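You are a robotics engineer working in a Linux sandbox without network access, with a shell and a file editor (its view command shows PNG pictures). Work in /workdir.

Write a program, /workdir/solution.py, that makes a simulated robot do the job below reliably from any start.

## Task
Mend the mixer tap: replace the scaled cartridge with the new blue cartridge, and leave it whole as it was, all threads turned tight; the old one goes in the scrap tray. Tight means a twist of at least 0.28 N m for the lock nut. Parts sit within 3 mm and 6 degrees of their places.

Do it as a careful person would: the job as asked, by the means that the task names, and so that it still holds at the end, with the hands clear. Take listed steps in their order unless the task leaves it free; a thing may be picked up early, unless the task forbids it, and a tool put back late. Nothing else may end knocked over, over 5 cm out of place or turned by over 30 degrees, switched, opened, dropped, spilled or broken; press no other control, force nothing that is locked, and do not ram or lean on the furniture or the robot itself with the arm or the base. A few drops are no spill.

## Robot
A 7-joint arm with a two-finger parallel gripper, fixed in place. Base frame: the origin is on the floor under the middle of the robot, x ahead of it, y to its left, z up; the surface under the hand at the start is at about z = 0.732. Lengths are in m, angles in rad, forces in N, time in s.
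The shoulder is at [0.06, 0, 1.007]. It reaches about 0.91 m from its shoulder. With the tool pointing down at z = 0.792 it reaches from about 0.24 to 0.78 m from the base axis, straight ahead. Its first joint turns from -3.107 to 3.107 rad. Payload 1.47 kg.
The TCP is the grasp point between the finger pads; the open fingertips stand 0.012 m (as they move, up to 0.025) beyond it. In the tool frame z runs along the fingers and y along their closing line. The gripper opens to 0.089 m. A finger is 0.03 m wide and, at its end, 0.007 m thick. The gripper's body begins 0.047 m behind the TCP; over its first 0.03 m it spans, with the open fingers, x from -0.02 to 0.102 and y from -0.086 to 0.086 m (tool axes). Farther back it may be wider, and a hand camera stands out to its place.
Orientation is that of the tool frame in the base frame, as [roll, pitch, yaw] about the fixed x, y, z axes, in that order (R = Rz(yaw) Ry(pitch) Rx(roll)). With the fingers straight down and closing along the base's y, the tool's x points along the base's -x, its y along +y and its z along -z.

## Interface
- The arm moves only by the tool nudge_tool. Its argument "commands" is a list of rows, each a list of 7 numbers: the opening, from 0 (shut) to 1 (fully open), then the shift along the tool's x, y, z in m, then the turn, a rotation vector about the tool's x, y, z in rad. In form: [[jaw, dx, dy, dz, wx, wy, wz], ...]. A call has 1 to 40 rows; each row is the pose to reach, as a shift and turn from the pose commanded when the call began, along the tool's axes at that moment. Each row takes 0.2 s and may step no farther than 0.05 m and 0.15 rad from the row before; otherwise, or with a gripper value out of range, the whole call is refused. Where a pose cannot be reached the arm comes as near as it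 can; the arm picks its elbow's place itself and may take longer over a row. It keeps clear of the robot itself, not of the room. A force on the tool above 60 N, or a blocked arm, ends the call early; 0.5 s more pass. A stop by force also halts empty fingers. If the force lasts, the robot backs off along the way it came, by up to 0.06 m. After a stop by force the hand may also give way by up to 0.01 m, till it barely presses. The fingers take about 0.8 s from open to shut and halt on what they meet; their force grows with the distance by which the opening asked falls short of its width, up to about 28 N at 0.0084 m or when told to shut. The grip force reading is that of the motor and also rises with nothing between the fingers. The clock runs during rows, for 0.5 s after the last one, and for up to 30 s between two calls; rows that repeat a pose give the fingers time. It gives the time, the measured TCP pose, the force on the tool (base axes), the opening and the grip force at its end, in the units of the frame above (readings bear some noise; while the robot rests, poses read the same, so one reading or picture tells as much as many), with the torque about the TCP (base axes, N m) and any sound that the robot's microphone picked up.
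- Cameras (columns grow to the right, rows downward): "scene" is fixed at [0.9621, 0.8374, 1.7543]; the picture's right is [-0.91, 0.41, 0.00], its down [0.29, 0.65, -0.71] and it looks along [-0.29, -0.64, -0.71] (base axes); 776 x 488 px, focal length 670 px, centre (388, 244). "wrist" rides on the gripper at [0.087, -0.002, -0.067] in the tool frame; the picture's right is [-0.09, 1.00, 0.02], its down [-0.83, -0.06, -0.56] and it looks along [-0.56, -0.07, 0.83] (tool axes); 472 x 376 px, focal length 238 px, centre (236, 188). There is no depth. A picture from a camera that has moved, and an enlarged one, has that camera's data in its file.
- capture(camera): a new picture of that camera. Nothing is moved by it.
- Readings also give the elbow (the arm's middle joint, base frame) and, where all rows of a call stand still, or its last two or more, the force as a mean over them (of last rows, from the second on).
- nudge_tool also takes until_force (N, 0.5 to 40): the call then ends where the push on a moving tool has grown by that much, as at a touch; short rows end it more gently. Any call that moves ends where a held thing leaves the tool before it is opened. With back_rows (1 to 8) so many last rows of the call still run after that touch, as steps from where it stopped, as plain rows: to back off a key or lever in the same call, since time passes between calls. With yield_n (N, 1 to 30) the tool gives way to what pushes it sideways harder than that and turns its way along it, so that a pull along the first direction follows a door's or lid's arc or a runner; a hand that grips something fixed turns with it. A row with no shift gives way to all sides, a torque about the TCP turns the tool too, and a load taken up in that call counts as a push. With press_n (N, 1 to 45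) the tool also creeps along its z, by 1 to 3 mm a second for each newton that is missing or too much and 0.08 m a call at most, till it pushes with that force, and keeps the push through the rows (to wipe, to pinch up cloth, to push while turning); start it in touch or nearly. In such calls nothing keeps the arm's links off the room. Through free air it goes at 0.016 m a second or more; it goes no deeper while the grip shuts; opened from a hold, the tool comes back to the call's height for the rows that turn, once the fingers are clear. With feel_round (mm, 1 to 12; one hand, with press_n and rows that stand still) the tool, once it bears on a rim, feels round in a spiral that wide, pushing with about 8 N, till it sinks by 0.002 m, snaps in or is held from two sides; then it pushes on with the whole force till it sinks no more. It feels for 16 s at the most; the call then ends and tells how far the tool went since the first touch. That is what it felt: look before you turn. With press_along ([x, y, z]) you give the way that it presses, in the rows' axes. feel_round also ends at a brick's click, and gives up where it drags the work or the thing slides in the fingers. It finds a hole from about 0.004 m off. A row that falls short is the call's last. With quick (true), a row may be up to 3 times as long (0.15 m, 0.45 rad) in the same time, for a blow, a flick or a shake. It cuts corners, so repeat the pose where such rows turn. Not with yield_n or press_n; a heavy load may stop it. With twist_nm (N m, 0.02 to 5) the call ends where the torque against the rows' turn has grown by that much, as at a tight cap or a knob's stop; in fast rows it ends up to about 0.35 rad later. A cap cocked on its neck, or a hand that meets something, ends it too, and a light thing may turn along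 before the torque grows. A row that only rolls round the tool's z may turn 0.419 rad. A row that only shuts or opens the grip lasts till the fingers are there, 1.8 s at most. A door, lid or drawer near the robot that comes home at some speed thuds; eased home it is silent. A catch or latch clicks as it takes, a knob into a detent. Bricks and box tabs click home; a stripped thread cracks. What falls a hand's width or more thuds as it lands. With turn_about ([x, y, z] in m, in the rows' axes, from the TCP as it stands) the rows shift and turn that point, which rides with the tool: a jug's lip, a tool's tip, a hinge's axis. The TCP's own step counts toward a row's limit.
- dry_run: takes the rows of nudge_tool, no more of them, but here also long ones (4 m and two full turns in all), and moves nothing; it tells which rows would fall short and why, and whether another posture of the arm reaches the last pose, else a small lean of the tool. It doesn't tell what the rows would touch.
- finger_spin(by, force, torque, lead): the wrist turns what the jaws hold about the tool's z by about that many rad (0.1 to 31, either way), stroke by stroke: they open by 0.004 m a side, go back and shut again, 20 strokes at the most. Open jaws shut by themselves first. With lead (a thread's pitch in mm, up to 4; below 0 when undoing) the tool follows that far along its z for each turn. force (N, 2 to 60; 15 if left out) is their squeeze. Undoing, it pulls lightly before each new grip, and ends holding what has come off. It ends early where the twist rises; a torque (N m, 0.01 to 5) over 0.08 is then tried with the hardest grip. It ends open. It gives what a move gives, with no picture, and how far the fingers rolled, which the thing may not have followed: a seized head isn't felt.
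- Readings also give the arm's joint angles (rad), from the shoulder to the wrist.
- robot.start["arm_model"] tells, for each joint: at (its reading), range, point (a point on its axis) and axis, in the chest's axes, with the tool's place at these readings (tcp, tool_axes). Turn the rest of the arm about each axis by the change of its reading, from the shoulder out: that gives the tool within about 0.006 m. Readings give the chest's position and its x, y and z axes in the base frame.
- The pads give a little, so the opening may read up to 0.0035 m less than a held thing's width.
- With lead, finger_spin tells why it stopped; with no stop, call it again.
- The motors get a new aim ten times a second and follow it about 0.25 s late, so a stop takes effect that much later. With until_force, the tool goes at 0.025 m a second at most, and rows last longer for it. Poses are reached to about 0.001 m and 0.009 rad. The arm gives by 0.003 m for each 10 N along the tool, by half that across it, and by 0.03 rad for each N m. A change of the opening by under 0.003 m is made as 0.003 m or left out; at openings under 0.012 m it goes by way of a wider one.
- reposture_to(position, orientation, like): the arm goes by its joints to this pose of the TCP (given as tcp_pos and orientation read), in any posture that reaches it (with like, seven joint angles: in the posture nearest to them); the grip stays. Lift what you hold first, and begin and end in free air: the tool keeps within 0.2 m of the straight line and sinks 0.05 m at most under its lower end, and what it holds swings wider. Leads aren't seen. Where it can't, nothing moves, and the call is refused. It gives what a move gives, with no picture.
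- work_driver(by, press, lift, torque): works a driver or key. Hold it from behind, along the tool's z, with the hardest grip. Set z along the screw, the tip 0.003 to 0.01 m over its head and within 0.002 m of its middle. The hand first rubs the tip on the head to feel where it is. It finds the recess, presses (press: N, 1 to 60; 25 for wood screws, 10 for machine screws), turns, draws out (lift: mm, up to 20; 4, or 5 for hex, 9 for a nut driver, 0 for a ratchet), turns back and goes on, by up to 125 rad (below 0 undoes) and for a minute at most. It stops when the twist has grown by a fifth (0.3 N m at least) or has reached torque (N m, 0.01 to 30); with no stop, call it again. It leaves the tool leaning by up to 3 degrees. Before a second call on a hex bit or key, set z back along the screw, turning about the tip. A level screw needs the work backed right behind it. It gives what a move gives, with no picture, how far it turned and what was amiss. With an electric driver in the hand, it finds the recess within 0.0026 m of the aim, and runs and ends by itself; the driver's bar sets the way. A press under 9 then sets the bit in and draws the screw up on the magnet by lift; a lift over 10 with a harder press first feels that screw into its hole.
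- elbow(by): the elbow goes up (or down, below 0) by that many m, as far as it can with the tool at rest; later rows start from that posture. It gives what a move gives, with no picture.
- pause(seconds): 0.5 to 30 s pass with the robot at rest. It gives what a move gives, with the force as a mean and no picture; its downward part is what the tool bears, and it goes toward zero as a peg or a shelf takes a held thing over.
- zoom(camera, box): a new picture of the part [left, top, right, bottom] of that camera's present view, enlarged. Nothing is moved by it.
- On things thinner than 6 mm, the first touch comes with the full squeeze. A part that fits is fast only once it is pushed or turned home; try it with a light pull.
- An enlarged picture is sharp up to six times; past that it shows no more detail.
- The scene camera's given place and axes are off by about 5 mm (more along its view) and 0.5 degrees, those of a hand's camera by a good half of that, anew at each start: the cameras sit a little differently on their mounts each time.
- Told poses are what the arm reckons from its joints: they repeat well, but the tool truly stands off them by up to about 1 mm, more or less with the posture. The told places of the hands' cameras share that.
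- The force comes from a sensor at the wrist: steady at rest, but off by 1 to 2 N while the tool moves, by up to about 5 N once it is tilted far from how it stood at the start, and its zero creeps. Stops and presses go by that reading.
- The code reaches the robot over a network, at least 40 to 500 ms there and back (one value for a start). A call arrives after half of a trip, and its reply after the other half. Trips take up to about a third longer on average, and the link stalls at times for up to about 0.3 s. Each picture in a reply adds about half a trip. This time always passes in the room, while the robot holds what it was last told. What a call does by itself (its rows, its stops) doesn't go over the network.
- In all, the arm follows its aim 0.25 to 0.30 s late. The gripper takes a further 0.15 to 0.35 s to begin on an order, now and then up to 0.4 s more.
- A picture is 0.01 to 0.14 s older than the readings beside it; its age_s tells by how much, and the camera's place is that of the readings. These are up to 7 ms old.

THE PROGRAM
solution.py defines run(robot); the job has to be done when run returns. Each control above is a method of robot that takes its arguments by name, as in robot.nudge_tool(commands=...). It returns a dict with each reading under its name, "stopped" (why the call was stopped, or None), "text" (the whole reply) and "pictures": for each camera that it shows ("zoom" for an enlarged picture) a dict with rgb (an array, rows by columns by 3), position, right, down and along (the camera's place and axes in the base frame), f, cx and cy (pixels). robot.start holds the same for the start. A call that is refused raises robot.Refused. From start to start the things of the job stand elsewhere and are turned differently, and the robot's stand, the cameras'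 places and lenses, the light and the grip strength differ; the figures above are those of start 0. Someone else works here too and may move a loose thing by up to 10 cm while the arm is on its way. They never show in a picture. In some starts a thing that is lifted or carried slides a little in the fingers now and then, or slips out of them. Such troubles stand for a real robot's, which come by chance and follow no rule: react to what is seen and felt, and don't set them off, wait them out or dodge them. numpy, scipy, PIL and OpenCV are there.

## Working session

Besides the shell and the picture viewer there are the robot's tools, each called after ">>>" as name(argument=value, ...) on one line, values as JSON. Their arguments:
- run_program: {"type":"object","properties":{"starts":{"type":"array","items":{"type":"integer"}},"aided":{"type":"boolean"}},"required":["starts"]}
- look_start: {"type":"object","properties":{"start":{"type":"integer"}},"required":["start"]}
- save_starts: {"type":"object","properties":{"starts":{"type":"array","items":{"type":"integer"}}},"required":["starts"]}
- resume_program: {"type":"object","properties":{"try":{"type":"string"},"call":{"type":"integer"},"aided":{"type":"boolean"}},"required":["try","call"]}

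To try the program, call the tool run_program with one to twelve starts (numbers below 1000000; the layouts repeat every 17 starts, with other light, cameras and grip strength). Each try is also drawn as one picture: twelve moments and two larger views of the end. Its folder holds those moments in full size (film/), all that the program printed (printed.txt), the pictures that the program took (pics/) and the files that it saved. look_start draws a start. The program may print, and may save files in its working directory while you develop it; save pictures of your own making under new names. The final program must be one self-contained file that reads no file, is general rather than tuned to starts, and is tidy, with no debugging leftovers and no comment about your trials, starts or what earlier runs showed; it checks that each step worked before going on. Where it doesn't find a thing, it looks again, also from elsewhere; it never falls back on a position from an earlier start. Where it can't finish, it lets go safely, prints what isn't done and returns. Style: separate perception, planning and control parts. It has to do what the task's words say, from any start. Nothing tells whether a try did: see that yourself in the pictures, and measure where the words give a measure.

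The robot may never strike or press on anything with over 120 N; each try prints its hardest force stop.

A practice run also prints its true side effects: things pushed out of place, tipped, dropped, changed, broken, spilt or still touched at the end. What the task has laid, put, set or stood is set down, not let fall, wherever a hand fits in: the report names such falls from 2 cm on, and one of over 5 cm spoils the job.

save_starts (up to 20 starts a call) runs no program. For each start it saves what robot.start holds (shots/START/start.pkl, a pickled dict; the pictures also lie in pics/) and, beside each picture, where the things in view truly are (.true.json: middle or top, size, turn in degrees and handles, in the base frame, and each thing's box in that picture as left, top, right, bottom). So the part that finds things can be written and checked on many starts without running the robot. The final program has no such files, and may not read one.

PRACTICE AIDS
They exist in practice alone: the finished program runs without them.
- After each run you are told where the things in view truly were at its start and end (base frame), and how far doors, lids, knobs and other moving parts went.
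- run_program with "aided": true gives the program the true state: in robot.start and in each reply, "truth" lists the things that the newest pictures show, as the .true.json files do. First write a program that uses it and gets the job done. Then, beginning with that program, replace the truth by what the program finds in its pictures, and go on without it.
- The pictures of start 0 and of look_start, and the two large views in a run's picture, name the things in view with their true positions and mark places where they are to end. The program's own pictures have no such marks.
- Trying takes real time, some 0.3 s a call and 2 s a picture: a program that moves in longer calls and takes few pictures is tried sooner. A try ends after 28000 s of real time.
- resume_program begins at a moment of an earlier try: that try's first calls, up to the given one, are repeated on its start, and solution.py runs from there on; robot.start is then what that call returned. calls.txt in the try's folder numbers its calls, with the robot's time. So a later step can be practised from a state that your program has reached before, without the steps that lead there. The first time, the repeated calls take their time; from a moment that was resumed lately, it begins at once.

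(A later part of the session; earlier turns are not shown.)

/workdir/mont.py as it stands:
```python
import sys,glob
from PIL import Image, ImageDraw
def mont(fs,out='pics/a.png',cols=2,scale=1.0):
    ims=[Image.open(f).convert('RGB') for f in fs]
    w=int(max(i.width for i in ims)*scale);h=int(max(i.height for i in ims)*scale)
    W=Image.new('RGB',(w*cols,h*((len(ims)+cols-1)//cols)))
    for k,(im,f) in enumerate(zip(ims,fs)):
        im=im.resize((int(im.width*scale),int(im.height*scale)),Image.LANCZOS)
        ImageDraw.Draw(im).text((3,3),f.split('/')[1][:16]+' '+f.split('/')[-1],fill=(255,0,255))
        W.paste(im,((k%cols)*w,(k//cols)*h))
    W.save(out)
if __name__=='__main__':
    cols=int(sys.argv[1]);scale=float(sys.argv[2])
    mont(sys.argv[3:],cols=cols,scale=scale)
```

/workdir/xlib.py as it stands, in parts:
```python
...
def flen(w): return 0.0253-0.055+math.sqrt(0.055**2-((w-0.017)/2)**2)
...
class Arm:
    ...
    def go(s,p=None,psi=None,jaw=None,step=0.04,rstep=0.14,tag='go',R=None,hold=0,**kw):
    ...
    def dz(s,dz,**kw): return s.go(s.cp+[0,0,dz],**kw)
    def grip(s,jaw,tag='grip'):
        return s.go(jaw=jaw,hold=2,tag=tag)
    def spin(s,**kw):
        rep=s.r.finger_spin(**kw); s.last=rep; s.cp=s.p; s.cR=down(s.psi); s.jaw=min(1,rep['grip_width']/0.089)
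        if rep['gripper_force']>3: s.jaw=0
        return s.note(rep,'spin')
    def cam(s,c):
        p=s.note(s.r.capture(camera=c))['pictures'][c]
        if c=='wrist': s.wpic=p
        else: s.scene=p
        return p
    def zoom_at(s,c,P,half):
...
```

```bash
cd /workdir; d=$(ls -d runs/* | tail -1); head -56 $d/printed.txt | sed -e 's/F=.*//' ; sed -n '57,70p' $d/printed.txt | cut -c1-200; python3 mont.py 2 1 $d/pics/*zoom.png $(ls $d/pics/*wrist.png | tail -1)
```

```text
1[go] t=2.9 p=[0.5494, 0.0774, 1.0794] psi=105.0 e=[ 0.3 -0.8 -0.6] er=[-2.  1. -1.] 
2[go] t=4.6 p=[0.6464, 0.0915, 0.9622] psi=105.2 e=[ 0.4 -0.5  0.2] er=[-5.  2.  3.] 
[0.684, 0.522, -0.698, 1.475, 0.337, 1.271, -1.885]
3[hold] t=6.3 p=[0.6458, 0.0918, 0.9609] psi=105.2 e=[-0.2 -0.2 -1.1] er=[-3. -0.  3.] 
4[[1, 0, 0]] t=7.5 p=[0.6458, 0.0918, 0.9609] psi=105.2 e=[-0.7 -0.2 -1.1] er=[-3. -0.  3.] 
      [0.686, 0.517, -0.698, 1.484, 0.337, 1.264, -1.885]
5[[1, 0, 0]] t=8.7 p=[0.6472, 0.0923, 0.9612] psi=105.2 e=[ 0.2  0.3 -0.8] er=[-3.  1.  3.] 
      [0.682, 0.524, -0.696, 1.475, 0.339, 1.267, -1.885]
6[[1, 0, 0]] t=9.7 p=[0.6473, 0.0922, 0.9616] psi=105.2 e=[-0.2  0.2 -0.4] er=[-3. -0.  3.] 
      [0.682, 0.522, -0.696, 1.475, 0.339, 1.267, -1.885]
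7[[1, 0, 0]] t=11.0 p=[0.6483, 0.0917, 0.961] psi=105.2 e=[ 0.3 -0.3 -1. ] er=[-3.  1.  3.] 
      [0.679, 0.525, -0.695, 1.47, 0.34, 1.269, -1.887]
8[[-1, 0, 0]] t=12.1 p=[0.6475, 0.0925, 0.9618] psi=105.2 e=[ 0.   0.5 -0.2] er=[-1.  0.  3.] 
      [0.682, 0.522, -0.695, 1.475, 0.339, 1.267, -1.885]
9[[-1, 0, 0]] t=13.2 p=[0.6474, 0.0923, 0.9615] psi=105.2 e=[ 0.4  0.3 -0.5] er=[-3. -0.  3.] 
      [0.682, 0.522, -0.695, 1.475, 0.339, 1.267, -1.885]
10[[-1, 0, 0]] t=14.3 p=[0.646, 0.0919, 0.9617] psi=105.2 e=[-0.5 -0.1 -0.3] er=[-1.  0.  3.] 
      [0.684, 0.517, -0.696, 1.484, 0.337, 1.264, -1.885]
11[[-1, 0, 0]] t=15.4 p=[0.6459, 0.0918, 0.9614] psi=105.2 e=[-0.1 -0.2 -0.6] er=[-3. -0.  3.] 
      [0.684, 0.517, -0.696, 1.484, 0.337, 1.264, -1.885]
12[[0, 1, 0]] t=16.5 p=[0.6464, 0.0925, 0.9614] psi=105.2 e=[ 0.4  0.  -0.6] er=[-3. -0.  3.] 
      [0.684, 0.518, -0.695, 1.48, 0.337, 1.265, -1.883]
13[[0, 1, 0]] t=17.7 p=[0.6464, 0.0925, 0.9614] psi=105.2 e=[ 0.4 -0.5 -0.6] er=[-3. -0.  3.] 
      [0.684, 0.518, -0.695, 1.48, 0.337, 1.265, -1.883]
14[[0, 1, 0]] t=18.9 p=[0.6455, 0.0931, 0.9617] psi=105.2 e=[-0.5 -0.4 -0.3] er=[-3. -0.  3.] 
      [0.688, 0.515, -0.696, 1.485, 0.335, 1.264, -1.883]
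15[[0, 1, 0]] t=20.1 p=[0.6459, 0.094, 0.9615] psi=105.2 e=[-0.1  0.  -0.5] er=[-3. -0.  3.] 
      [0.686, 0.518, -0.695, 1.482, 0.335, 1.265, -1.881]
16[[0, -1, 0]] t=21.2 p=[0.6459, 0.0939, 0.9615] psi=105.2 e=[-0.1  0.4 -0.5] er=[-3. -0.  3.] 
      [0.688, 0.517, -0.695, 1.482, 0.335, 1.265, -1.881]
17[[0, -1, 0]] t=22.3 p=[0.6454, 0.093, 0.9614] psi=105.2 e=[-0.6  0.  -0.6] er=[-1.  0.  3.] 
      [0.688, 0.515, -0.695, 1.485, 0.335, 1.264, -1.883]
18[[0, -1, 0]] t=23.4 p=[0.6465, 0.0924, 0.9615] psi=105.2 e=[ 0.5 -0.1 -0.5] er=[-1.  0.  3.] 
      [0.684, 0.518, -0.695, 1.48, 0.337, 1.265, -1.883]
19[[0, -1, 0]] t=24.6 p=[0.6458, 0.0919, 0.9615] psi=105.2 e=[-0.2 -0.1 -0.5] er=[-1.  0.  3.] 
      [0.684, 0.517, -0.695, 1.484, 0.335, 1.264, -1.885]
20[[0, 0, 1]] t=25.7 p=[0.646, 0.0919, 0.9625] psi=105.2 e=[ 0.  -0.1  0. ] er=[-3. -0.  3.] 
      [0.684, 0.515, -0.695, 1.482, 0.335, 1.267, -1.883]
21[[0, 0, 1]] t=26.8 p=[0.646, 0.0919, 0.9625] psi=105.2 e=[ 0.  -0.1 -0.5] er=[-3. -0.  3.] 
      [0.684, 0.515, -0.695, 1.482, 0.335, 1.267, -1.883]
22[[0, 0, 1]] t=27.9 p=[0.646, 0.0919, 0.9634] psi=105.2 e=[ 0.  -0.1 -0.1] er=[-3. -0.  3.] 
      [0.682, 0.515, -0.695, 1.478, 0.333, 1.269, -1.883]
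23[[0, 0, 1]] t=29.0 p=[0.6461, 0.0919, 0.9635] psi=105.2 e=[ 0.1 -0.1 -0.5] er=[-3. -0.  3.] 
      [0.682, 0.515, -0.695, 1.478, 0.333, 1.269, -1.883]
24[[0, 0, -1]] t=30.2 p=[0.6461, 0.0919, 0.9635] psi=105.2 e=[ 0.1 -0.1  0. ] er=[-3. -0.  3.] 
      [0.682, 0.515, -0.695, 1.478, 0.333, 1.269, -1.883]
25[[0, 0, -1]] t=31.4 p=[0.646, 0.0918, 0.9626] psi=105.2 e=[ 0.  -0.2 -0.4] er=[-1.  0.  3.] 
      [0.682, 0.515, -0.695, 1.482, 0.333, 1.267, -1.883]
26[[0, 0, -1]] t=32.5 p=[0.6461, 0.0918, 0.9627] psi=105.2 e=[ 0.1 -0.2  0.2] er=[-3. -0.  3.] 
      [0.682, 0.515, -0.695, 1.48, 0.333, 1.267, -1.883]
27[[0, 0, -1]] t=33.7 p=[0.6459, 0.0919, 0.9613] psi=105.2 e=[-0.1 -0.1 -0.7] er=[-1.  0.  3.] 
      [0.682, 0.517, -0.693, 1.484, 0.335, 1.264, -1.883]
28[go] t=35.6 p=[0.6459, 0.0926, 0.9148] psi=104.8 e=[-0.1  0.6 -0.2] er=[-2.  0. -4.] 
29[grip] t=37.8 p=[0.6464, 0.0924, 0.9151] psi=104.7 e=[0.4 0.4 0.1] er=[-2. -2. -6.] 
31[go] t=39.6 p=[0.6464, 0.0924, 0.9151] psi=104.7 e=[ 0.4  0.4 -1.9] er=[-2. -2. -6.] 
32[go] t=40.8 p=[0.6464, 0.0924, 0.9151] psi=104.7 e=[ 0.4  0.4 -3.9] er=[-2.  0. -6.] 
33[go] t=42.0 p=[0.6463, 0.0923, 0.9151] psi=104.7 e=[ 0.3  0.3 -5.9] er=[-2.  0. -6.] F=[5.6, 2.1, -7.5] T=[0.05, -0.18, -0.03] w=0.0454 gf=27.8 
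34[go] t=43.0 p=[0.6461, 0.0921, 0.9151] psi=104.6 e=[ 0.1  0.1 -7.9] er=[-3. -0. -7.] F=[5.0, 0.9, -10.0] T=[0.07, -0.26, -0.06] w=0.0454 gf=28.6 
35[go] t=44.3 p=[0.6455, 0.092, 0.9237] psi=104.7 e=[-0.5  0.  -1.3] er=[-4. -1. -6.] F=[-0.1, 0.1, -0.2] T=[-0.01, -0.03, 0.0] w=0.0461 gf=27.7 heard: pop
36[go] t=45.5 p=[0.6457, 0.0919, 0.9269] psi=104.7 e=[-0.3 -0.1 -0.1] er=[-3. -3. -6.] F=[-0.2, 0.2, -0.5] T=[-0.02, -0.05, -0.01] w=0.0461 gf=28.0 
37[go] t=46.6 p=[0.6456, 0.0922, 0.9288] psi=104.7 e=[-0.4  0.2 -0.2] er=[-3. -3. -6.] F=[-0.2, 0.0, -0.6] T=[0.0, -0.03, 0.0] w=0.0461 gf=27.4 
38[go] t=47.7 p=[0.6456, 0.092, 0.9306] psi=104.7 e=[-0.4  0.  -0.4] er=[-3. -3. -6.] F=[-0.2, 0.0, -0.4] T=[0.01, -0.04, -0.01] w=0.0461 gf=28.2 
39[go] t=49.4 p=[0.646, 0.0913, 0.9606] psi=104.7 e=[ 0.  -0.7 -0.4] er=[-2. -2. -6.] F=[-0.2, 0.1, -0.4] T=[-0.02, -0.05, -0.01] w=0.0461 gf=27.9 
{'blue cartridge': {'name': 'blue cartridge', 'centre': [0.641, 0.292, 0.785], 'size': [0.036, 0.036, 0.086], 'yaw': -80.0, 'tilt': 0, 'foot_top_z': [0.742, 0.827]}, 'cover dome': {'name': 'cover dome
```

View /workdir/pics/a.png

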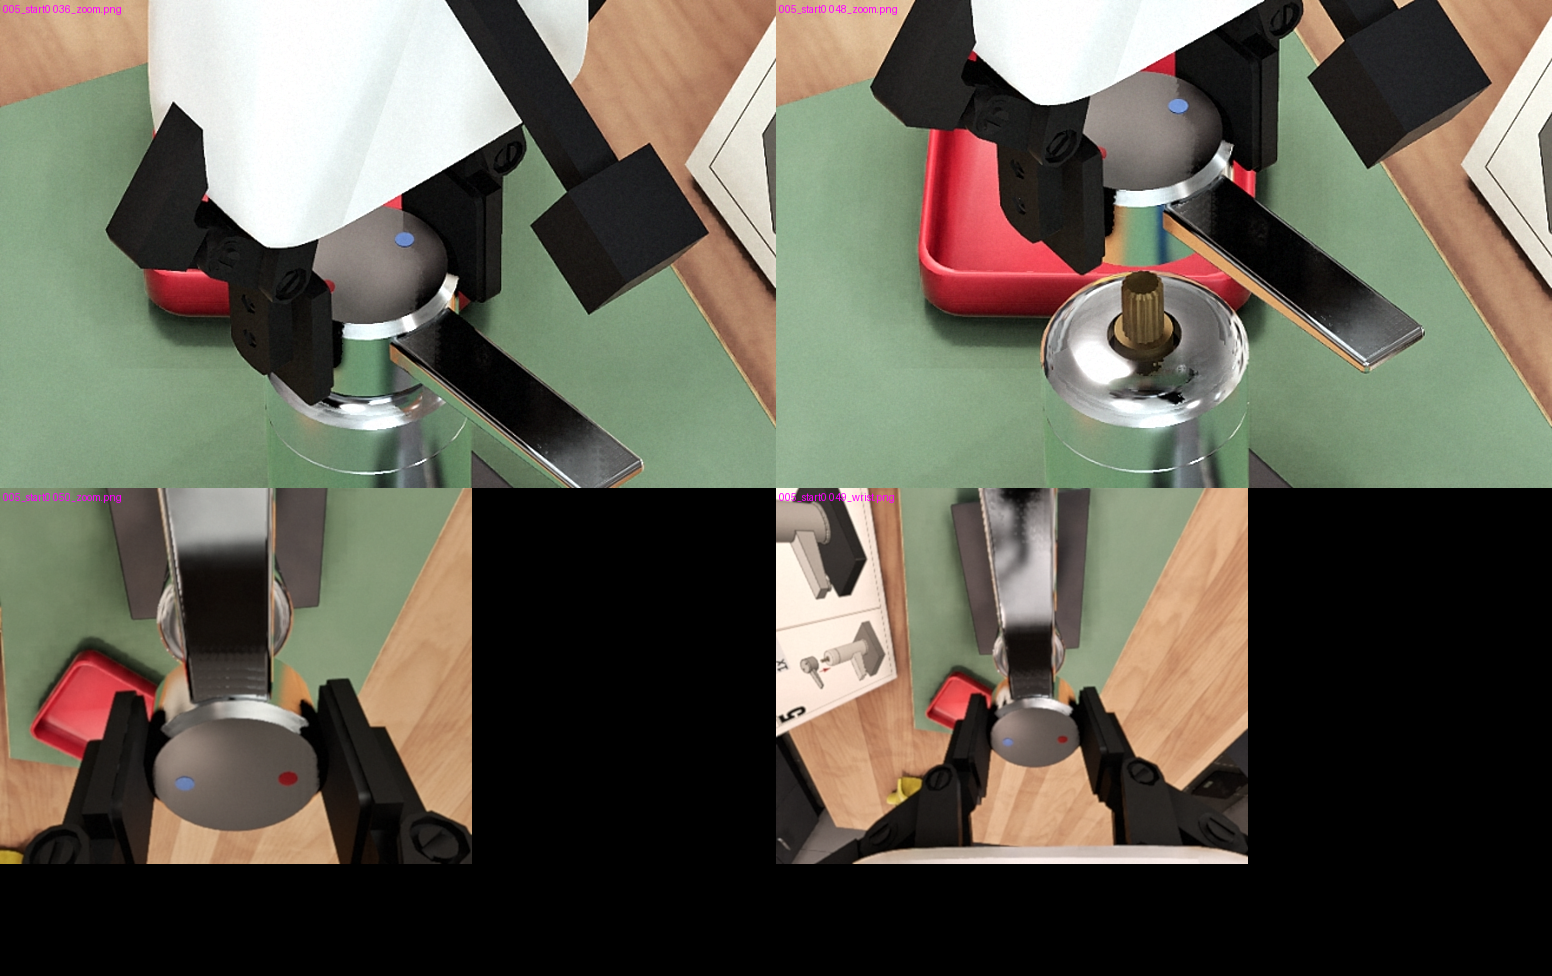

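```bash
cd /workdir; cat > x1.py <<'EOF'
def run(robot):
    a=Arm(robot); a.scene=robot.start['pictures']['scene']
    T=a.truth
    c=np.array(T['cover dome']['centre']); top=T['tap lever']['foot_top_z'][1]; zb=T['blue cartridge']['foot_top_z'][0]
    dz0,dz1=T['cover dome']['foot_top_z']
    psi=math.radians(T['tap lever']['yaw']+270)
    a.go([c[0]*0.85,c[1]*0.85,1.08],psi)
    a.go([c[0],c[1],top+0.05],psi)
    a.go([c[0],c[1],top+0.002],psi,jaw=0.7,step=0.01)
    a.grip(0)
    a.dz(0.04,step=0.003)
    a.go([0.72,-0.11,a.cp[2]])
    a.go([0.72,-0.11,zb+0.04])
    a.go([0.72,-0.11,zb+0.02],step=0.002,until_force=3)
    a.grip(0.8)
    a.dz(0.05)
    a.zoom_at('wrist',[0.72,-0.11,zb+0.02],0.06)
    a.zoom_at('scene',[0.72,-0.08,zb+0.02],0.07)
    a.go([0.72,-0.11,0.96])
    a.go([c[0],c[1],0.95])
    a.zoom_at('wrist',c,0.04)
    a.go([c[0],c[1],dz0+0.003+flen(0.052)],step=0.01)
    a.grip(0)
    a.zoom_at('scene',c,0.06)
    for k in range(3): a.dz(0.002)
    a.dz(-0.006)
    for k in range(5): a.go(psi=a.cpsi+0.06)
    for k in range(3): a.go(psi=a.cpsi+0.2)
    a.zoom_at('scene',c,0.06)
    print(a.truth['cover dome'])
EOF
cat xlib.py x1.py > solution.py
```

```text
(no output)
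```

>>> run_program(starts=[0], aided=true)

```text
start 0: the program ran to its end; ended at 50 s after 33 calls; force stops 0; side effects: tap dome is still touched; picture: runs/006_start0/film.png
truly, at the start (base frame, m): blue cartridge middle [0.641, 0.292, 0.785], turned -80.0 degrees; cover dome middle [0.646, 0.092, 0.873], turned -165.0 degrees; tap lever middle [0.637, 0.126, 0.899], turned -165.0 degrees; scrap tray top [0.588, -0.082, 0.746], turned 64.0 degrees; mixer tap leaflet middle [0.377, 0.151, 0.865], turned 91.0 degrees
truly, at the end (base frame, m): blue cartridge middle [0.641, 0.292, 0.785], turned -80.0 degrees; cover dome middle [0.646, 0.092, 0.874], turned -113.0 degrees; tap lever middle [0.711, -0.076, 0.755], turned -165.0 degrees; scaled cartridge middle [0.646, 0.092, 0.86], turned -165.0 degrees; scrap tray top [0.588, -0.082, 0.746], turned 64.0 degrees; mixer tap middle [0.637, 0.124, 0.802], turned -165.0 degrees; green work board middle [0.647, 0.132, 0.737], turned 89.0 degrees; scrap tray middle [0.588, -0.082, 0.752], turned 64.0 degrees; mixer tap leaflet middle [0.377, 0.151, 0.865], turned 91.0 degrees
7202, -0.1102, 0.9604] psi=105.0 e=[ 0.2 -0.2  0.4] er=[ 0. -2. -1.] F=[-0.4, 0.0, 0.2] T=[0.01, -0.07, -0.01] w=0.0707 gf=0.1 
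15[go] t=28.4 p=[0.6457, 0.0914, 0.9498] psi=104.8 e=[-0.3 -0.6 -0.2] er=[-2. -2. -4.] F=[-0.3, -0.3, -0.2] T=[0.04, -0.04, 0.0] w=0.0707 gf=0.1 
18[go] t=32.0 p=[0.6458, 0.0919, 0.8876] psi=104.9 e=[-0.2 -0.1  0.2] er=[ 0. -0. -2.] F=[-0.1, 0.1, 0.0] T=[-0.01, -0.02, 0.01] w=0.0707 gf=0.0 
19[grip] t=34.5 p=[0.6459, 0.0918, 0.8876] psi=104.9 e=[-0.1 -0.2  0.2] er=[ 2. -1. -2.] F=[0.0, 0.0, -0.1] T=[-0.01, -0.01, 0.0] w=0.0518 gf=27.7 mean force: [0.0, 0.04, -0.05]
21[go] t=36.1 p=[0.6459, 0.0918, 0.8876] psi=104.9 e=[-0.1 -0.2 -1.8] er=[ 2. -1. -2.] F=[1.4, 0.1, -4.2] T=[0.0, -0.09, 0.01] w=0.0518 gf=27.2 
22[go] t=37.3 p=[0.6459, 0.0918, 0.8876] psi=104.9 e=[-0.1 -0.2 -3.8] er=[ 2. -1. -2.] F=[1.9, 0.1, -9.8] T=[-0.01, -0.09, 0.0] w=0.0518 gf=27.5 
23[go] t=38.4 p=[0.6471, 0.0916, 0.8983] psi=104.9 e=[ 1.1 -0.4  4.9] er=[ 4. -9. -2.] F=[-3.0, -1.2, 0.7] T=[0.03, 0.03, -0.01] w=0.0518 gf=27.7 heard: pop
24[go] t=39.5 p=[0.6464, 0.0916, 0.8888] psi=104.9 e=[ 0.4 -0.4  1.4] er=[ 1. -1. -2.] F=[-0.8, -0.1, 2.0] T=[0.02, 0.0, 0.0] w=0.0518 gf=27.9 
25[go] t=40.8 p=[0.6464, 0.0917, 0.8888] psi=108.5 e=[ 0.4 -0.3  1.4] er=[ 2. -1.  0.] F=[-0.8, 0.0, 2.4] T=[-0.01, 0.02, 0.01] w=0.0518 gf=27.3 
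26[go] t=42.0 p=[0.6463, 0.0918, 0.8887] psi=111.7 e=[ 0.3 -0.2  1.3] er=[ 1. -1. -4.] F=[-0.7, -0.2, 2.4] T=[0.01, -0.02, 0.0] w=0.0518 gf=27.4 
27[go] t=43.0 p=[0.6463, 0.0917, 0.8887] psi=115.3 e=[ 0.3 -0.3  1.3] er=[ 1. -1. -1.] F=[-0.8, -0.1, 2.5] T=[0.03, -0.05, 0.01] w=0.0518 gf=27.7 
28[go] t=44.3 p=[0.6462, 0.0917, 0.8887] psi=118.6 e=[ 0.2 -0.3  1.3] er=[ 1. -1. -3.] F=[-0.5, -0.1, 2.6] T=[-0.01, 0.0, 0.01] w=0.0518 gf=27.3 
29[go] t=45.5 p=[0.6461, 0.0918, 0.8887] psi=122.2 e=[ 0.1 -0.2  1.3] er=[ 1. -2.  0.] F=[-0.5, 0.0, 2.6] T=[-0.03, -0.01, -0.01] w=0.0518 gf=27.6 
30[go] t=46.8 p=[0.6461, 0.0916, 0.8887] psi=133.7 e=[ 0.1 -0.4  1.3] er=[ 1. -1.  1.] F=[-0.8, 0.1, 2.6] T=[0.01, -0.04, 0.0] w=0.0518 gf=27.6 
31[go] t=48.2 p=[0.646, 0.0916, 0.8887] psi=145.1 e=[ 0.  -0.4  1.3] er=[ 0. -0.  0.] F=[-1.0, -0.1, 3.6] T=[-0.02, -0.01, 0.01] w=0.0518 gf=27.2 
32[go] t=49.5 p=[0.6459, 0.0914, 0.8886] psi=156.6 e=[-0.1 -0.6  1.2] er=[ 1. -0.  0.] F=[-1.0, 0.0, 3.1] T=[0.0, 0.0, 0.0] w=0.0518 gf=28.1 
{'name': 'cover dome', 'centre': [0.646, 0.092, 0.874], 'size': [0.052, 0.052, 0.022], 'yaw': -113.0, 'tilt': 0, 'foot_top_z': [0.863, 0.885]}
```

```bash
cd /workdir; d=$(ls -d runs/* | tail -1); head -22 $d/printed.txt | cut -c1-250; python3 mont.py 3 0.7 $d/pics/*zoom.png
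```

```text
1[go] t=2.7 p=[0.5494, 0.077, 1.08] psi=105.0 e=[ 0.3 -1.2  0. ] er=[-0.  0. -1.] F=[0.0, 0.1, 0.4] T=[-0.01, 0.0, 0.01] w=0.089 gf=0.1 
2[go] t=4.5 p=[0.6462, 0.0913, 0.9628] psi=105.0 e=[ 0.2 -0.7  0.8] er=[-2. -0. -1.] F=[-0.1, -0.2, 0.5] T=[0.01, -0.05, 0.0] w=0.089 gf=0.0 
3[go] t=6.4 p=[0.6455, 0.0915, 0.9134] psi=105.0 e=[-0.5 -0.5 -0.6] er=[-0.  0. -1.] F=[-0.1, 0.0, 0.1] T=[0.0, -0.02, 0.01] w=0.0621 gf=0.0 
4[grip] t=8.8 p=[0.6463, 0.092, 0.9141] psi=105.0 e=[0.3 0.  0.1] er=[-2. -2. -1.] F=[3.1, -0.2, -0.2] T=[-0.01, 0.03, 0.02] w=0.0461 gf=27.2 mean force: [2.36, -0.11, -0.17]
5[go] t=12.6 p=[0.6458, 0.0923, 0.9532] psi=105.0 e=[-0.2  0.3 -0.8] er=[-2. -2. -1.] F=[-0.1, -0.1, -0.8] T=[0.02, -0.03, 0.0] w=0.0461 gf=27.6 heard: pop
6[go] t=14.7 p=[0.7205, -0.1094, 0.9539] psi=105.1 e=[ 0.5  0.6 -0.1] er=[-2. -2.  1.] F=[0.2, 0.2, -0.3] T=[-0.02, 0.02, 0.01] w=0.0461 gf=27.3 
7[go] t=16.6 p=[0.7204, -0.1099, 0.782] psi=105.0 e=[0.4 0.1 0. ] er=[ 0. -2. -1.] F=[-0.3, 0.1, -0.3] T=[-0.01, -0.05, 0.0] w=0.0461 gf=27.3 
8[go] t=19.4 p=[0.7201, -0.1105, 0.7701] psi=105.0 e=[ 0.1 -0.5  0. ] er=[-0.  0. -1.] F=[-0.2, -0.1, 0.4] T=[-0.01, -0.02, 0.01] w=0.0461 gf=27.9 stopped in row 9: the force on the tool changed by as much as was asked; the commanded pose now lies on
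9[grip] t=21.3 p=[0.7201, -0.1105, 0.7701] psi=105.0 e=[ 0.1 -0.5  0. ] er=[-0.  0. -1.] F=[-0.1, 0.0, 0.1] T=[0.0, -0.01, 0.01] w=0.0707 gf=0.0 mean force: [-0.16, -0.04, 0.08]
10[go] t=22.6 p=[0.7197, -0.1096, 0.8199] psi=105.0 e=[-0.3  0.4 -0.2] er=[-0.  0. -1.] F=[-0.6, 0.3, -0.2] T=[-0.03, -0.1, 0.01] w=0.0707 gf=0.1 
14[go] t=26.3 p=[0.7202, -0.1102, 0.9604] psi=105.0 e=[ 0.2 -0.2  0.4] er=[ 0. -2. -1.] F=[-0.4, 0.0, 0.2] T=[0.01, -0.07, -0.01] w=0.0707 gf=0.1 
15[go] t=28.4 p=[0.6457, 0.0914, 0.9498] psi=104.8 e=[-0.3 -0.6 -0.2] er=[-2. -2. -4.] F=[-0.3, -0.3, -0.2] T=[0.04, -0.04, 0.0] w=0.0707 gf=0.1 
18[go] t=32.0 p=[0.6458, 0.0919, 0.8876] psi=104.9 e=[-0.2 -0.1  0.2] er=[ 0. -0. -2.] F=[-0.1, 0.1, 0.0] T=[-0.01, -0.02, 0.01] w=0.0707 gf=0.0 
19[grip] t=34.5 p=[0.6459, 0.0918, 0.8876] psi=104.9 e=[-0.1 -0.2  0.2] er=[ 2. -1. -2.] F=[0.0, 0.0, -0.1] T=[-0.01, -0.01, 0.0] w=0.0518 gf=27.7 mean force: [0.0, 0.04, -0.05]
21[go] t=36.1 p=[0.6459, 0.0918, 0.8876] psi=104.9 e=[-0.1 -0.2 -1.8] er=[ 2. -1. -2.] F=[1.4, 0.1, -4.2] T=[0.0, -0.09, 0.01] w=0.0518 gf=27.2 
22[go] t=37.3 p=[0.6459, 0.0918, 0.8876] psi=104.9 e=[-0.1 -0.2 -3.8] er=[ 2. -1. -2.] F=[1.9, 0.1, -9.8] T=[-0.01, -0.09, 0.0] w=0.0518 gf=27.5 
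23[go] t=38.4 p=[0.6471, 0.0916, 0.8983] psi=104.9 e=[ 1.1 -0.4  4.9] er=[ 4. -9. -2.] F=[-3.0, -1.2, 0.7] T=[0.03, 0.03, -0.01] w=0.0518 gf=27.7 heard: pop
24[go] t=39.5 p=[0.6464, 0.0916, 0.8888] psi=104.9 e=[ 0.4 -0.4  1.4] er=[ 1. -1. -2.] F=[-0.8, -0.1, 2.0] T=[0.02, 0.0, 0.0] w=0.0518 gf=27.9 
25[go] t=40.8 p=[0.6464, 0.0917, 0.8888] psi=108.5 e=[ 0.4 -0.3  1.4] er=[ 2. -1.  0.] F=[-0.8, 0.0, 2.4] T=[-0.01, 0.02, 0.01] w=0.0518 gf=27.3 
26[go] t=42.0 p=[0.6463, 0.0918, 0.8887] psi=111.7 e=[ 0.3 -0.2  1.3] er=[ 1. -1. -4.] F=[-0.7, -0.2, 2.4] T=[0.01, -0.02, 0.0] w=0.0518 gf=27.4 
27[go] t=43.0 p=[0.6463, 0.0917, 0.8887] psi=115.3 e=[ 0.3 -0.3  1.3] er=[ 1. -1. -1.] F=[-0.8, -0.1, 2.5] T=[0.03, -0.05, 0.01] w=0.0518 gf=27.7 
28[go] t=44.3 p=[0.6462, 0.0917, 0.8887] psi=118.6 e=[ 0.2 -0.3  1.3] er=[ 1. -1. -3.] F=[-0.5, -0.1, 2.6] T=[-0.01, 0.0, 0.01] w=0.0518 gf=27.3 
```

View /workdir/pics/a.png

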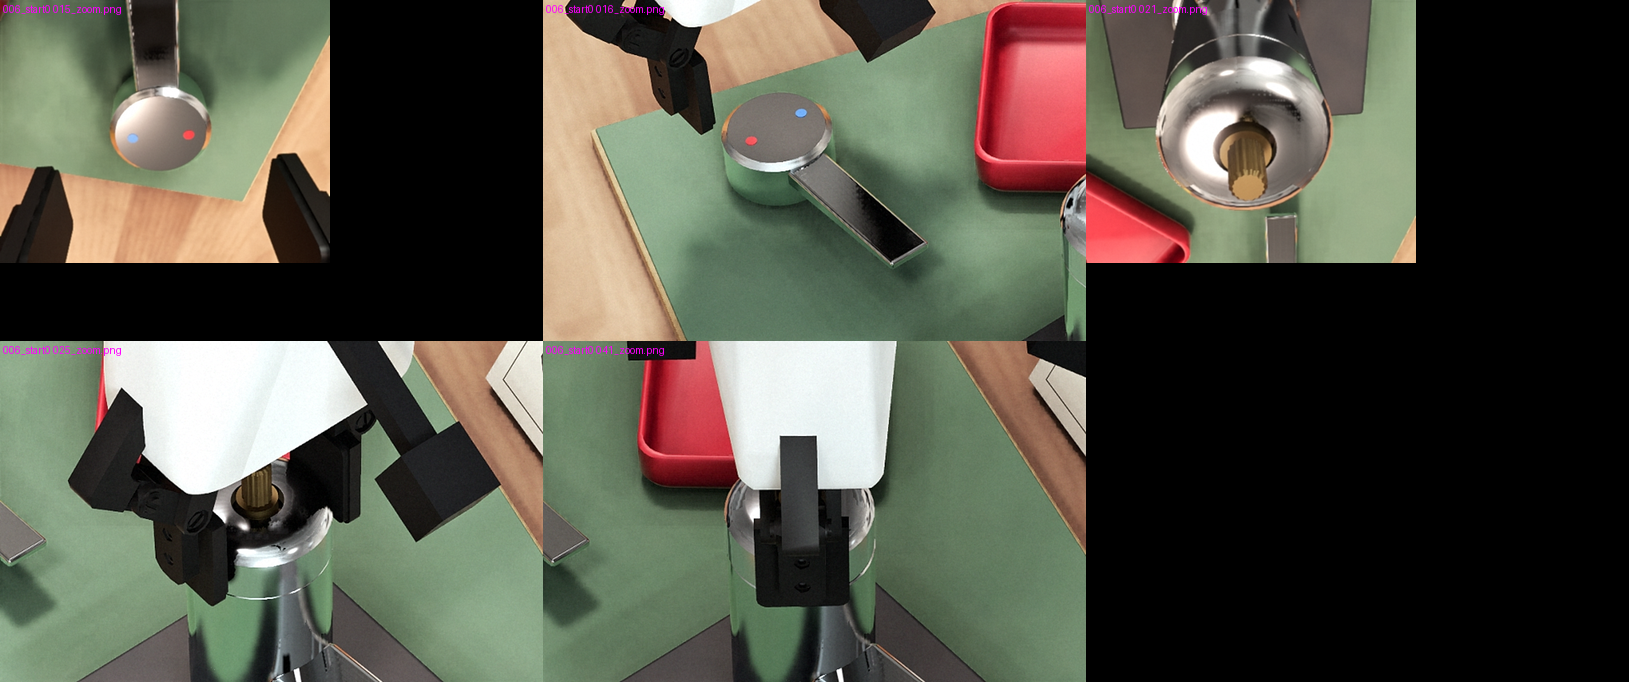

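```bash
cd /workdir; cat > x1.py <<'EOF'
def run(robot):
    a=Arm(robot)
    T=a.truth
    c=np.array([0.646,0.092,0.873]); zb=0.742; dz0=0.862
    psi=math.radians(105)
    a.jaw=0
    a.dz(0.06,step=0.003)
    a.zoom_at('wrist',a.p-[0,0,0.02],0.05)
    a.zoom_at('scene',c+[0,0,0.02],0.06)
    q=[0.57,0.38]
    a.go([*q,a.cp[2]])
    a.go([*q,zb+0.04])
    a.go([*q,zb+0.02],step=0.002,until_force=3)
    a.grip(0.8)
    a.dz(0.05)
    a.zoom_at('wrist',[*q,zb+0.02],0.05)
    a.go([*q,0.95])
    a.go([c[0],c[1],0.95])
    a.zoom_at('wrist',c,0.04)
    a.zoom_at('scene',c,0.04)
    for k in ('lock nut','scaled cartridge','cover dome'): print(a.truth.get(k))
    print(a.truth.keys())
    a.go([c[0],c[1],dz0+0.003+flen(0.04)],step=0.01)
    a.grip(0)
    a.zoom_at('scene',c,0.06)
    for k in range(8): a.go(psi=a.cpsi+0.04)
    for k in range(3): a.go(psi=a.cpsi+0.2)
    a.zoom_at('scene',c,0.06)
    print(a.truth.get('lock nut'))
EOF
cat xlib.py x1.py > solution.py; sed -n 17,22p runs/006_start0/calls.txt
```

```text
17 29.5 s zoom
18 32.0 s nudge_tool
19 34.5 s nudge_tool
20 34.8 s zoom
21 36.1 s nudge_tool
22 37.3 s nudge_tool
```

>>> resume_program(try="006_start0", call=19, aided=true)

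```text
start 0: the program ran to its end; ended at 80 s after 32 calls; force stops 0; side effects: tap nut is still touched; picture: runs/007_start0/film.png
truly, at the start (base frame, m): blue cartridge middle [0.641, 0.292, 0.785], turned -80.0 degrees; cover dome middle [0.646, 0.092, 0.873], turned -165.0 degrees; tap lever middle [0.637, 0.126, 0.899], turned -165.0 degrees; scrap tray top [0.588, -0.082, 0.746], turned 64.0 degrees; mixer tap leaflet middle [0.377, 0.151, 0.865], turned 91.0 degrees
truly, at the end (base frame, m): blue cartridge middle [0.642, 0.292, 0.785], turned -80.0 degrees; lock nut middle [0.646, 0.092, 0.868], turned -163.0 degrees; cover dome middle [0.57, 0.38, 0.753], turned -165.0 degrees; tap lever middle [0.711, -0.076, 0.755], turned -165.0 degrees; scaled cartridge middle [0.646, 0.092, 0.86], turned -165.0 degrees; scrap tray top [0.588, -0.082, 0.746], turned 64.0 degrees; mixer tap middle [0.637, 0.124, 0.802], turned -165.0 degrees; green work board middle [0.647, 0.132, 0.737], turned 89.0 degrees; scrap tray middle [0.588, -0.082, 0.752], turned 64.0 degrees; mixer tap leaflet middle [0.377, 0.151, 0.865], turned 91.0 degrees
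ge', 'centre': [0.646, 0.092, 0.86], 'size': [0.036, 0.036, 0.086], 'yaw': -165.0, 'tilt': 0, 'foot_top_z': [0.817, 0.903]}
{'name': 'cover dome', 'centre': [0.57, 0.38, 0.753], 'size': [0.052, 0.052, 0.022], 'yaw': -165.0, 'tilt': 0, 'foot_top_z': [0.742, 0.764]}
dict_keys(['blue cartridge', 'cover dome', 'tap lever', 'scrap tray', 'mixer tap', 'green work board', 'mixer tap leaflet', 'lock nut', 'scaled cartridge'])
18[go] t=62.7 p=[0.6464, 0.0926, 0.8886] psi=104.9 e=[ 0.4  0.6 -0.5] er=[ 0. -2. -0.] F=[-0.1, -0.7, 0.2] T=[0.1, -0.01, 0.0] w=0.071 gf=0.1 
19[grip] t=64.9 p=[0.6457, 0.0918, 0.8888] psi=104.9 e=[-0.3 -0.2 -0.3] er=[2. 1. 0.] F=[-1.0, -0.2, 0.5] T=[0.08, 0.04, -0.03] w=0.0413 gf=27.7 mean force: [-0.68, -0.16, 0.18]
21[go] t=66.6 p=[0.6457, 0.0918, 0.8888] psi=107.4 e=[-0.3 -0.2 -0.3] er=[ 0. -0.  4.] F=[-0.8, -0.6, 0.4] T=[0.09, -0.04, -0.03] w=0.0413 gf=27.3 
22[go] t=67.7 p=[0.6456, 0.0918, 0.8888] psi=109.7 e=[-0.4 -0.2 -0.3] er=[-0.  0.  3.] F=[-0.7, 0.0, 0.2] T=[0.03, -0.09, 0.01] w=0.0413 gf=27.7 
23[go] t=68.9 p=[0.6456, 0.0918, 0.8888] psi=111.7 e=[-0.4 -0.2 -0.3] er=[ 0. -1. -2.] F=[-0.4, 0.1, 0.0] T=[-0.01, -0.08, 0.0] w=0.0413 gf=27.6 
24[go] t=70.0 p=[0.6456, 0.0918, 0.8888] psi=114.1 e=[-0.4 -0.2 -0.3] er=[ 2.  0. -0.] F=[-1.1, -0.1, 0.4] T=[0.04, -0.01, -0.03] w=0.0413 gf=27.4 
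25[go] t=71.1 p=[0.6456, 0.0918, 0.8888] psi=116.2 e=[-0.4 -0.2 -0.3] er=[ 1. -0. -3.] F=[-2.9, 0.1, 0.6] T=[-0.01, -0.07, -0.01] w=0.0413 gf=27.2 
26[go] t=72.3 p=[0.6456, 0.0917, 0.8888] psi=118.6 e=[-0.4 -0.3 -0.3] er=[ 2.  0. -1.] F=[-3.1, 0.4, 0.4] T=[0.01, -0.05, -0.03] w=0.0413 gf=28.3 
27[go] t=73.4 p=[0.6456, 0.0917, 0.8888] psi=121.0 e=[-0.4 -0.3 -0.3] er=[1. 2. 1.] F=[-4.5, -0.5, 0.7] T=[0.03, -0.09, -0.03] w=0.0413 gf=27.9 
28[go] t=74.7 p=[0.6456, 0.0917, 0.8889] psi=123.1 e=[-0.4 -0.3 -0.2] er=[ 3.  3. -3.] F=[-2.3, -1.6, 0.0] T=[0.04, -0.06, -0.04] w=0.0413 gf=27.9 
29[go] t=76.0 p=[0.6455, 0.0916, 0.8889] psi=134.7 e=[-0.5 -0.4 -0.2] er=[ 3.  3. -0.] F=[-4.9, -1.1, 0.8] T=[0.03, -0.06, -0.04] w=0.0413 gf=27.7 
30[go] t=77.3 p=[0.6454, 0.0915, 0.8889] psi=146.1 e=[-0.6 -0.5 -0.2] er=[ 1.  1. -1.] F=[-4.8, -0.8, 1.0] T=[0.01, -0.05, -0.04] w=0.0413 gf=27.7 
31[go] t=78.8 p=[0.6455, 0.0913, 0.8889] psi=157.5 e=[-0.5 -0.7 -0.2] er=[ 1.  7. -2.] F=[-4.1, -1.6, 0.9] T=[-0.05, 0.0, 0.0] w=0.0413 gf=27.4 
{'name': 'lock nut', 'centre': [0.646, 0.092, 0.868], 'size': [0.042, 0.042, 0.02], 'yaw': -163.0, 'tilt': 0, 'foot_top_z': [0.858, 0.878]}
```

```bash
cd /workdir; d=$(ls -d runs/* | tail -1); echo $d; head -14 $d/printed.txt | cut -c1-250; python3 mont.py 3 0.7 $d/pics/*zoom.png
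```

```text
runs/007_start0
1[go] t=39.3 p=[0.6458, 0.0916, 0.9482] psi=104.9 e=[ 0.1 -0.2  0.3] er=[ 1. -3. -0.] F=[-0.2, -0.2, -0.2] T=[0.03, -0.05, 0.0] w=0.0518 gf=27.7 heard: pop
6[go] t=44.3 p=[0.5704, 0.3795, 0.9475] psi=104.9 e=[ 0.4 -0.5 -0.4] er=[ 1. -3. -0.] F=[0.2, -0.1, -0.1] T=[0.0, 0.01, 0.0] w=0.0518 gf=27.8 
7[go] t=46.4 p=[0.5699, 0.3799, 0.7817] psi=105.0 e=[-0.1 -0.1 -0.3] er=[ 3. -3.  1.] F=[-0.2, -0.1, -0.3] T=[0.03, -0.03, 0.01] w=0.0518 gf=27.9 
8[go] t=49.5 p=[0.5703, 0.3803, 0.7677] psi=105.0 e=[0.3 0.3 0. ] er=[ 2. -1.  1.] F=[-0.1, -0.1, 0.4] T=[-0.02, 0.0, 0.01] w=0.0518 gf=27.9 stopped in row 10: the force on the tool changed by as much as was asked; the commanded pose now lies on the 
9[grip] t=51.5 p=[0.5703, 0.3803, 0.7678] psi=105.0 e=[0.3 0.3 0.1] er=[ 2. -1.  1.] F=[-0.2, 0.0, 0.1] T=[0.0, -0.03, 0.01] w=0.071 gf=0.0 mean force: [-0.15, -0.02, 0.14]
10[go] t=52.8 p=[0.5691, 0.3799, 0.8178] psi=105.0 e=[-0.9 -0.1  0.1] er=[ 2. -1.  1.] F=[-0.1, 0.1, -0.2] T=[-0.01, -0.02, 0.0] w=0.071 gf=0.0 
13[go] t=55.9 p=[0.5697, 0.3797, 0.9489] psi=105.0 e=[-0.3 -0.3 -1.1] er=[ 0. -2.  1.] F=[-0.1, 0.0, -1.0] T=[-0.01, -0.01, -0.01] w=0.071 gf=0.1 
14[go] t=58.5 p=[0.6462, 0.0922, 0.9496] psi=105.0 e=[ 0.2  0.2 -0.4] er=[ 3. -1.  1.] F=[0.1, -0.2, -0.2] T=[0.01, -0.01, 0.0] w=0.071 gf=0.0 
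{'name': 'lock nut', 'centre': [0.646, 0.092, 0.868], 'size': [0.042, 0.042, 0.02], 'yaw': 144.0, 'tilt': 0, 'foot_top_z': [0.858, 0.878]}
{'name': 'scaled cartridge', 'centre': [0.646, 0.092, 0.86], 'size': [0.036, 0.036, 0.086], 'yaw': -165.0, 'tilt': 0, 'foot_top_z': [0.817, 0.903]}
{'name': 'cover dome', 'centre': [0.57, 0.38, 0.753], 'size': [0.052, 0.052, 0.022], 'yaw': -165.0, 'tilt': 0, 'foot_top_z': [0.742, 0.764]}
dict_keys(['blue cartridge', 'cover dome', 'tap lever', 'scrap tray', 'mixer tap', 'green work board', 'mixer tap leaflet', 'lock nut', 'scaled cartridge'])
18[go] t=62.7 p=[0.6464, 0.0926, 0.8886] psi=104.9 e=[ 0.4  0.6 -0.5] er=[ 0. -2. -0.] F=[-0.1, -0.7, 0.2] T=[0.1, -0.01, 0.0] w=0.071 gf=0.1 
19[grip] t=64.9 p=[0.6457, 0.0918, 0.8888] psi=104.9 e=[-0.3 -0.2 -0.3] er=[2. 1. 0.] F=[-1.0, -0.2, 0.5] T=[0.08, 0.04, -0.03] w=0.0413 gf=27.7 mean force: [-0.68, -0.16, 0.18]
```

View /workdir/pics/a.png

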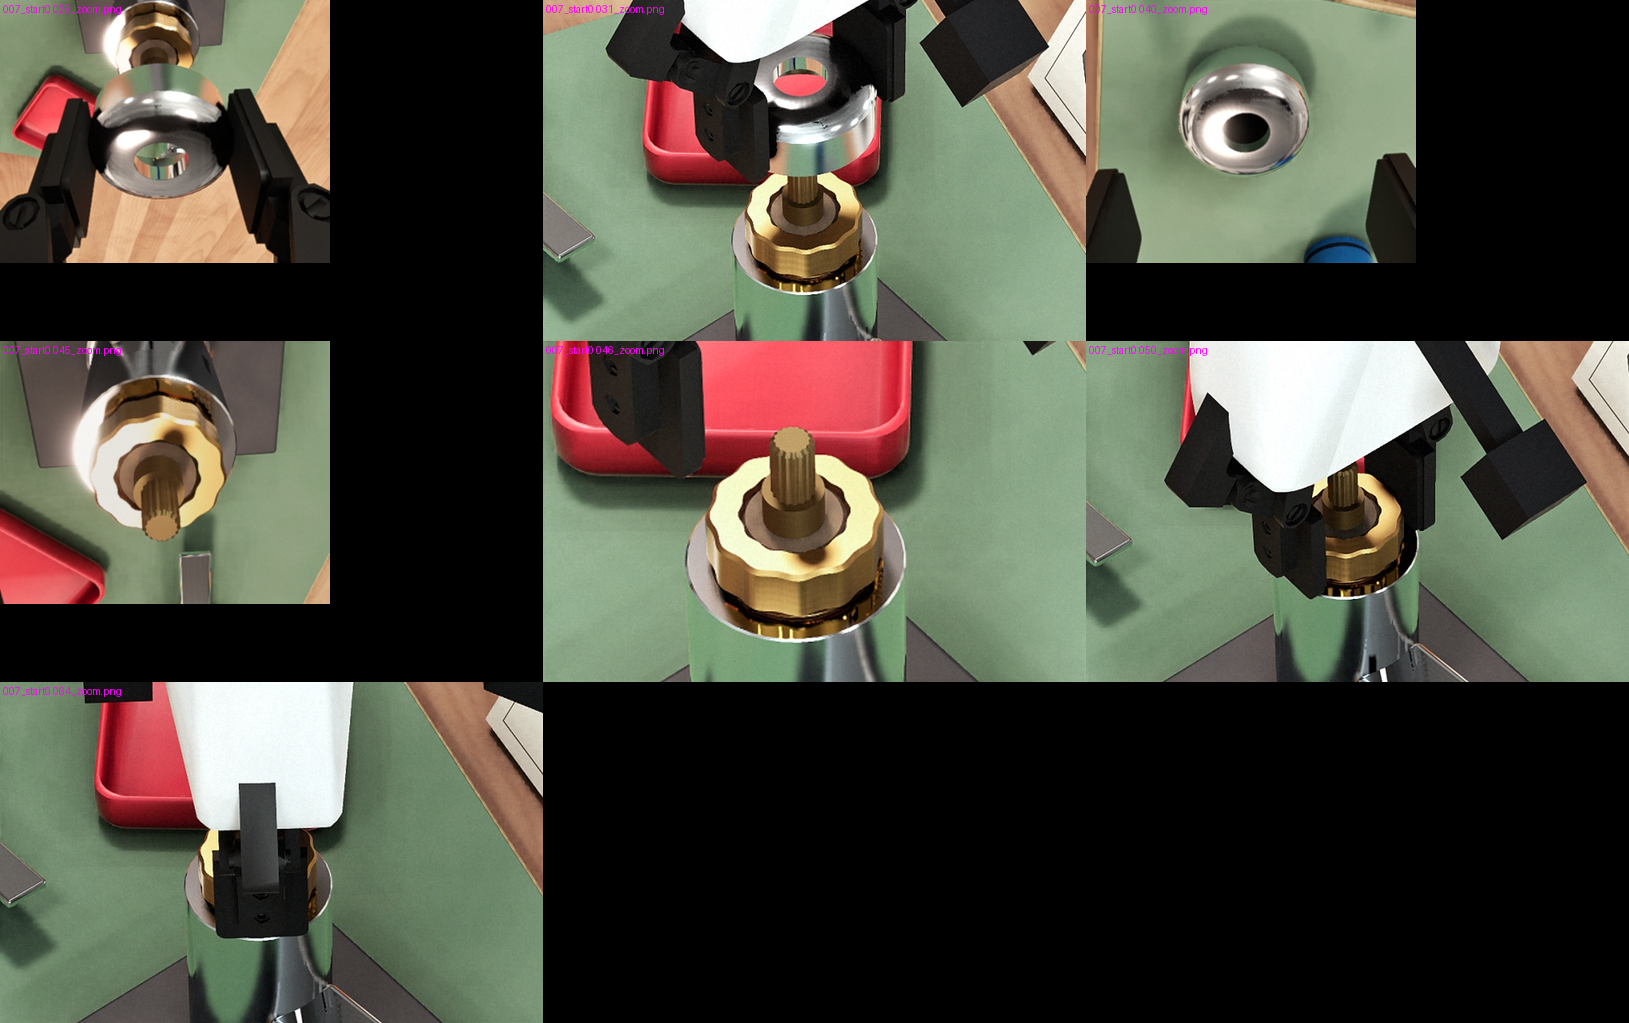

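```bash
cd /workdir; cat > x1.py <<'EOF'
def run(robot):
    a=Arm(robot)
    T=a.truth
    c=np.array([0.646,0.092,0.873]); zb=0.742; dz0=0.862
    psi=math.radians(105)
    a.jaw=0
    for k in range(12):
        r=a.spin(by=-3.14,force=30,lead=-1.5)
        print(r.keys() if k==0 else '')
        a.cam('scene'); print(a.truth['lock nut'])
        if r['gripper_force']>5: break
    print(r['text'])
    a.zoom_at('scene',c,0.05)
    a.dz(0.06,step=0.003)
    a.zoom_at('scene',c+[0,0,0.02],0.06)
    a.zoom_at('wrist',a.p-[0,0,0.02],0.05)
    print(a.truth['lock nut'])
EOF
cat xlib.py x1.py > solution.py; sed -n 36,40p runs/007_start0/calls.txt
```

```text
36 60.2 s zoom
37 62.7 s nudge_tool
38 64.9 s nudge_tool
39 65.2 s zoom
40 66.6 s nudge_tool
```

>>> resume_program(try="007_start0", call=38, aided=true)

```text
start 0: the program ran to its end; ended at 426 s after 29 calls; force stops 0; side effects: none; picture: runs/008_start0/film.png
truly, at the start (base frame, m): blue cartridge middle [0.641, 0.292, 0.785], turned -80.0 degrees; cover dome middle [0.646, 0.092, 0.873], turned -165.0 degrees; tap lever middle [0.637, 0.126, 0.899], turned -165.0 degrees; scrap tray top [0.588, -0.082, 0.746], turned 64.0 degrees; mixer tap leaflet middle [0.377, 0.151, 0.865], turned 91.0 degrees
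truly, at the end (base frame, m): blue cartridge middle [0.641, 0.292, 0.785], turned -80.0 degrees; lock nut middle [0.646, 0.092, 0.871], turned -77.0 degrees; cover dome middle [0.57, 0.38, 0.753], turned -165.0 degrees; tap lever middle [0.711, -0.076, 0.755], turned -165.0 degrees; scaled cartridge middle [0.646, 0.092, 0.86], turned -159.0 degrees; scrap tray top [0.588, -0.082, 0.746], turned 64.0 degrees; mixer tap middle [0.634, 0.122, 0.802], turned -159.0 degrees; green work board middle [0.647, 0.132, 0.737], turned 89.0 degrees; scrap tray middle [0.588, -0.082, 0.752], turned 64.0 degrees; mixer tap leaflet middle [0.377, 0.151, 0.865], turned 91.0 degrees
t=288.1 p=[0.6452, 0.0907, 0.8951] psi=166.9 e=[0. 0. 0.] er=[ 3. -1.  0.] F=[-0.5, 0.4, -0.1] T=[-0.06, -0.09, 0.0] w=0.0614 gf=0.0 mean force: [-0.51, 0.32, -0.04] | fingers rolled: -3.142 | strokes: 3

{'name': 'lock nut', 'centre': [0.646, 0.091, 0.871], 'size': [0.042, 0.042, 0.02], 'yaw': -80.0, 'tilt': 0, 'foot_top_z': [0.861, 0.881]}
17[spin] t=317.4 p=[0.6461, 0.0908, 0.8961] psi=165.1 e=[0. 0. 0.] er=[-2. -2. -0.] F=[-0.7, 0.2, 0.1] T=[-0.02, -0.13, -0.02] w=0.0621 gf=0.0 mean force: [-0.59, 0.19, 0.05] | fingers rolled: -3.142 | strokes: 3

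{'name': 'lock nut', 'centre': [0.646, 0.092, 0.871], 'size': [0.042, 0.042, 0.02], 'yaw': -80.0, 'tilt': 0, 'foot_top_z': [0.861, 0.881]}
19[spin] t=346.7 p=[0.6454, 0.0908, 0.8972] psi=162.9 e=[0. 0. 0.] er=[  1. -10.   0.] F=[-0.4, 0.3, 0.0] T=[-0.04, -0.08, 0.0] w=0.0621 gf=0.0 mean force: [-0.39, 0.24, -0.01] | fingers rolled: -3.142 | strokes: 3

{'name': 'lock nut', 'centre': [0.646, 0.091, 0.871], 'size': [0.042, 0.042, 0.02], 'yaw': -78.0, 'tilt': 0, 'foot_top_z': [0.861, 0.881]}
21[spin] t=377.5 p=[0.6447, 0.0907, 0.8976] psi=176.1 e=[0. 0. 0.] er=[ 1. -3.  0.] F=[-0.5, 0.0, -0.1] T=[0.0, -0.09, -0.01] w=0.0627 gf=0.0 mean force: [-0.5, 0.0, -0.22] | fingers rolled: -3.142 | strokes: 3

{'name': 'lock nut', 'centre': [0.646, 0.091, 0.871], 'size': [0.042, 0.042, 0.02], 'yaw': -77.0, 'tilt': 0, 'foot_top_z': [0.861, 0.881]}
23[spin] t=418.0 p=[0.6457, 0.0909, 0.8991] psi=177.3 e=[0. 0. 0.] er=[-1. -5. -0.] F=[-0.6, -0.1, -0.2] T=[0.01, -0.11, -0.02] w=0.0608 gf=0.1 mean force: [-0.58, -0.09, -0.1] | fingers rolled: -3.142 | strokes: 4

{'name': 'lock nut', 'centre': [0.646, 0.092, 0.871], 'size': [0.042, 0.042, 0.02], 'yaw': -77.0, 'tilt': 0, 'foot_top_z': [0.861, 0.881]}
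t: 418.0
tcp_pos: [0.6457, 0.0909, 0.8991]
orientation: [-3.141, 0.005, 3.094]
contact_force: [-0.6, -0.1, -0.2]
mean force: [-0.58, -0.09, -0.1]
wrist_torque: [0.01, -0.11, -0.02]
grip_width: 0.0608
gripper_force: 0.1
joint angles: [-0.45, 0.602, 0.777, 1.595, -0.456, 1.129, -2.66]
elbow: [0.2532, -0.0529, 1.2269]
chest position: [-0.0001, -0.0, 1.007]
chest axes: [[1.0, 0.0, 0.0], [0.0, 1.0, 0.0], [0.0, 0.0, 1.0]]
fingers rolled: -3.142
strokes: 4
26[go] t=424.2 p=[0.6455, 0.0911, 0.9591] psi=177.3 e=[-0.2  0.2 -0. ] er=[-1. -5. -0.] F=[-0.7, 0.2, -0.2] T=[-0.02, -0.12, -0.01] w=0.0608 gf=0.1 
{'name': 'lock nut', 'centre': [0.646, 0.092, 0.871], 'size': [0.042, 0.042, 0.02], 'yaw': -77.0, 'tilt': 0, 'foot_top_z': [0.861, 0.881]}
```

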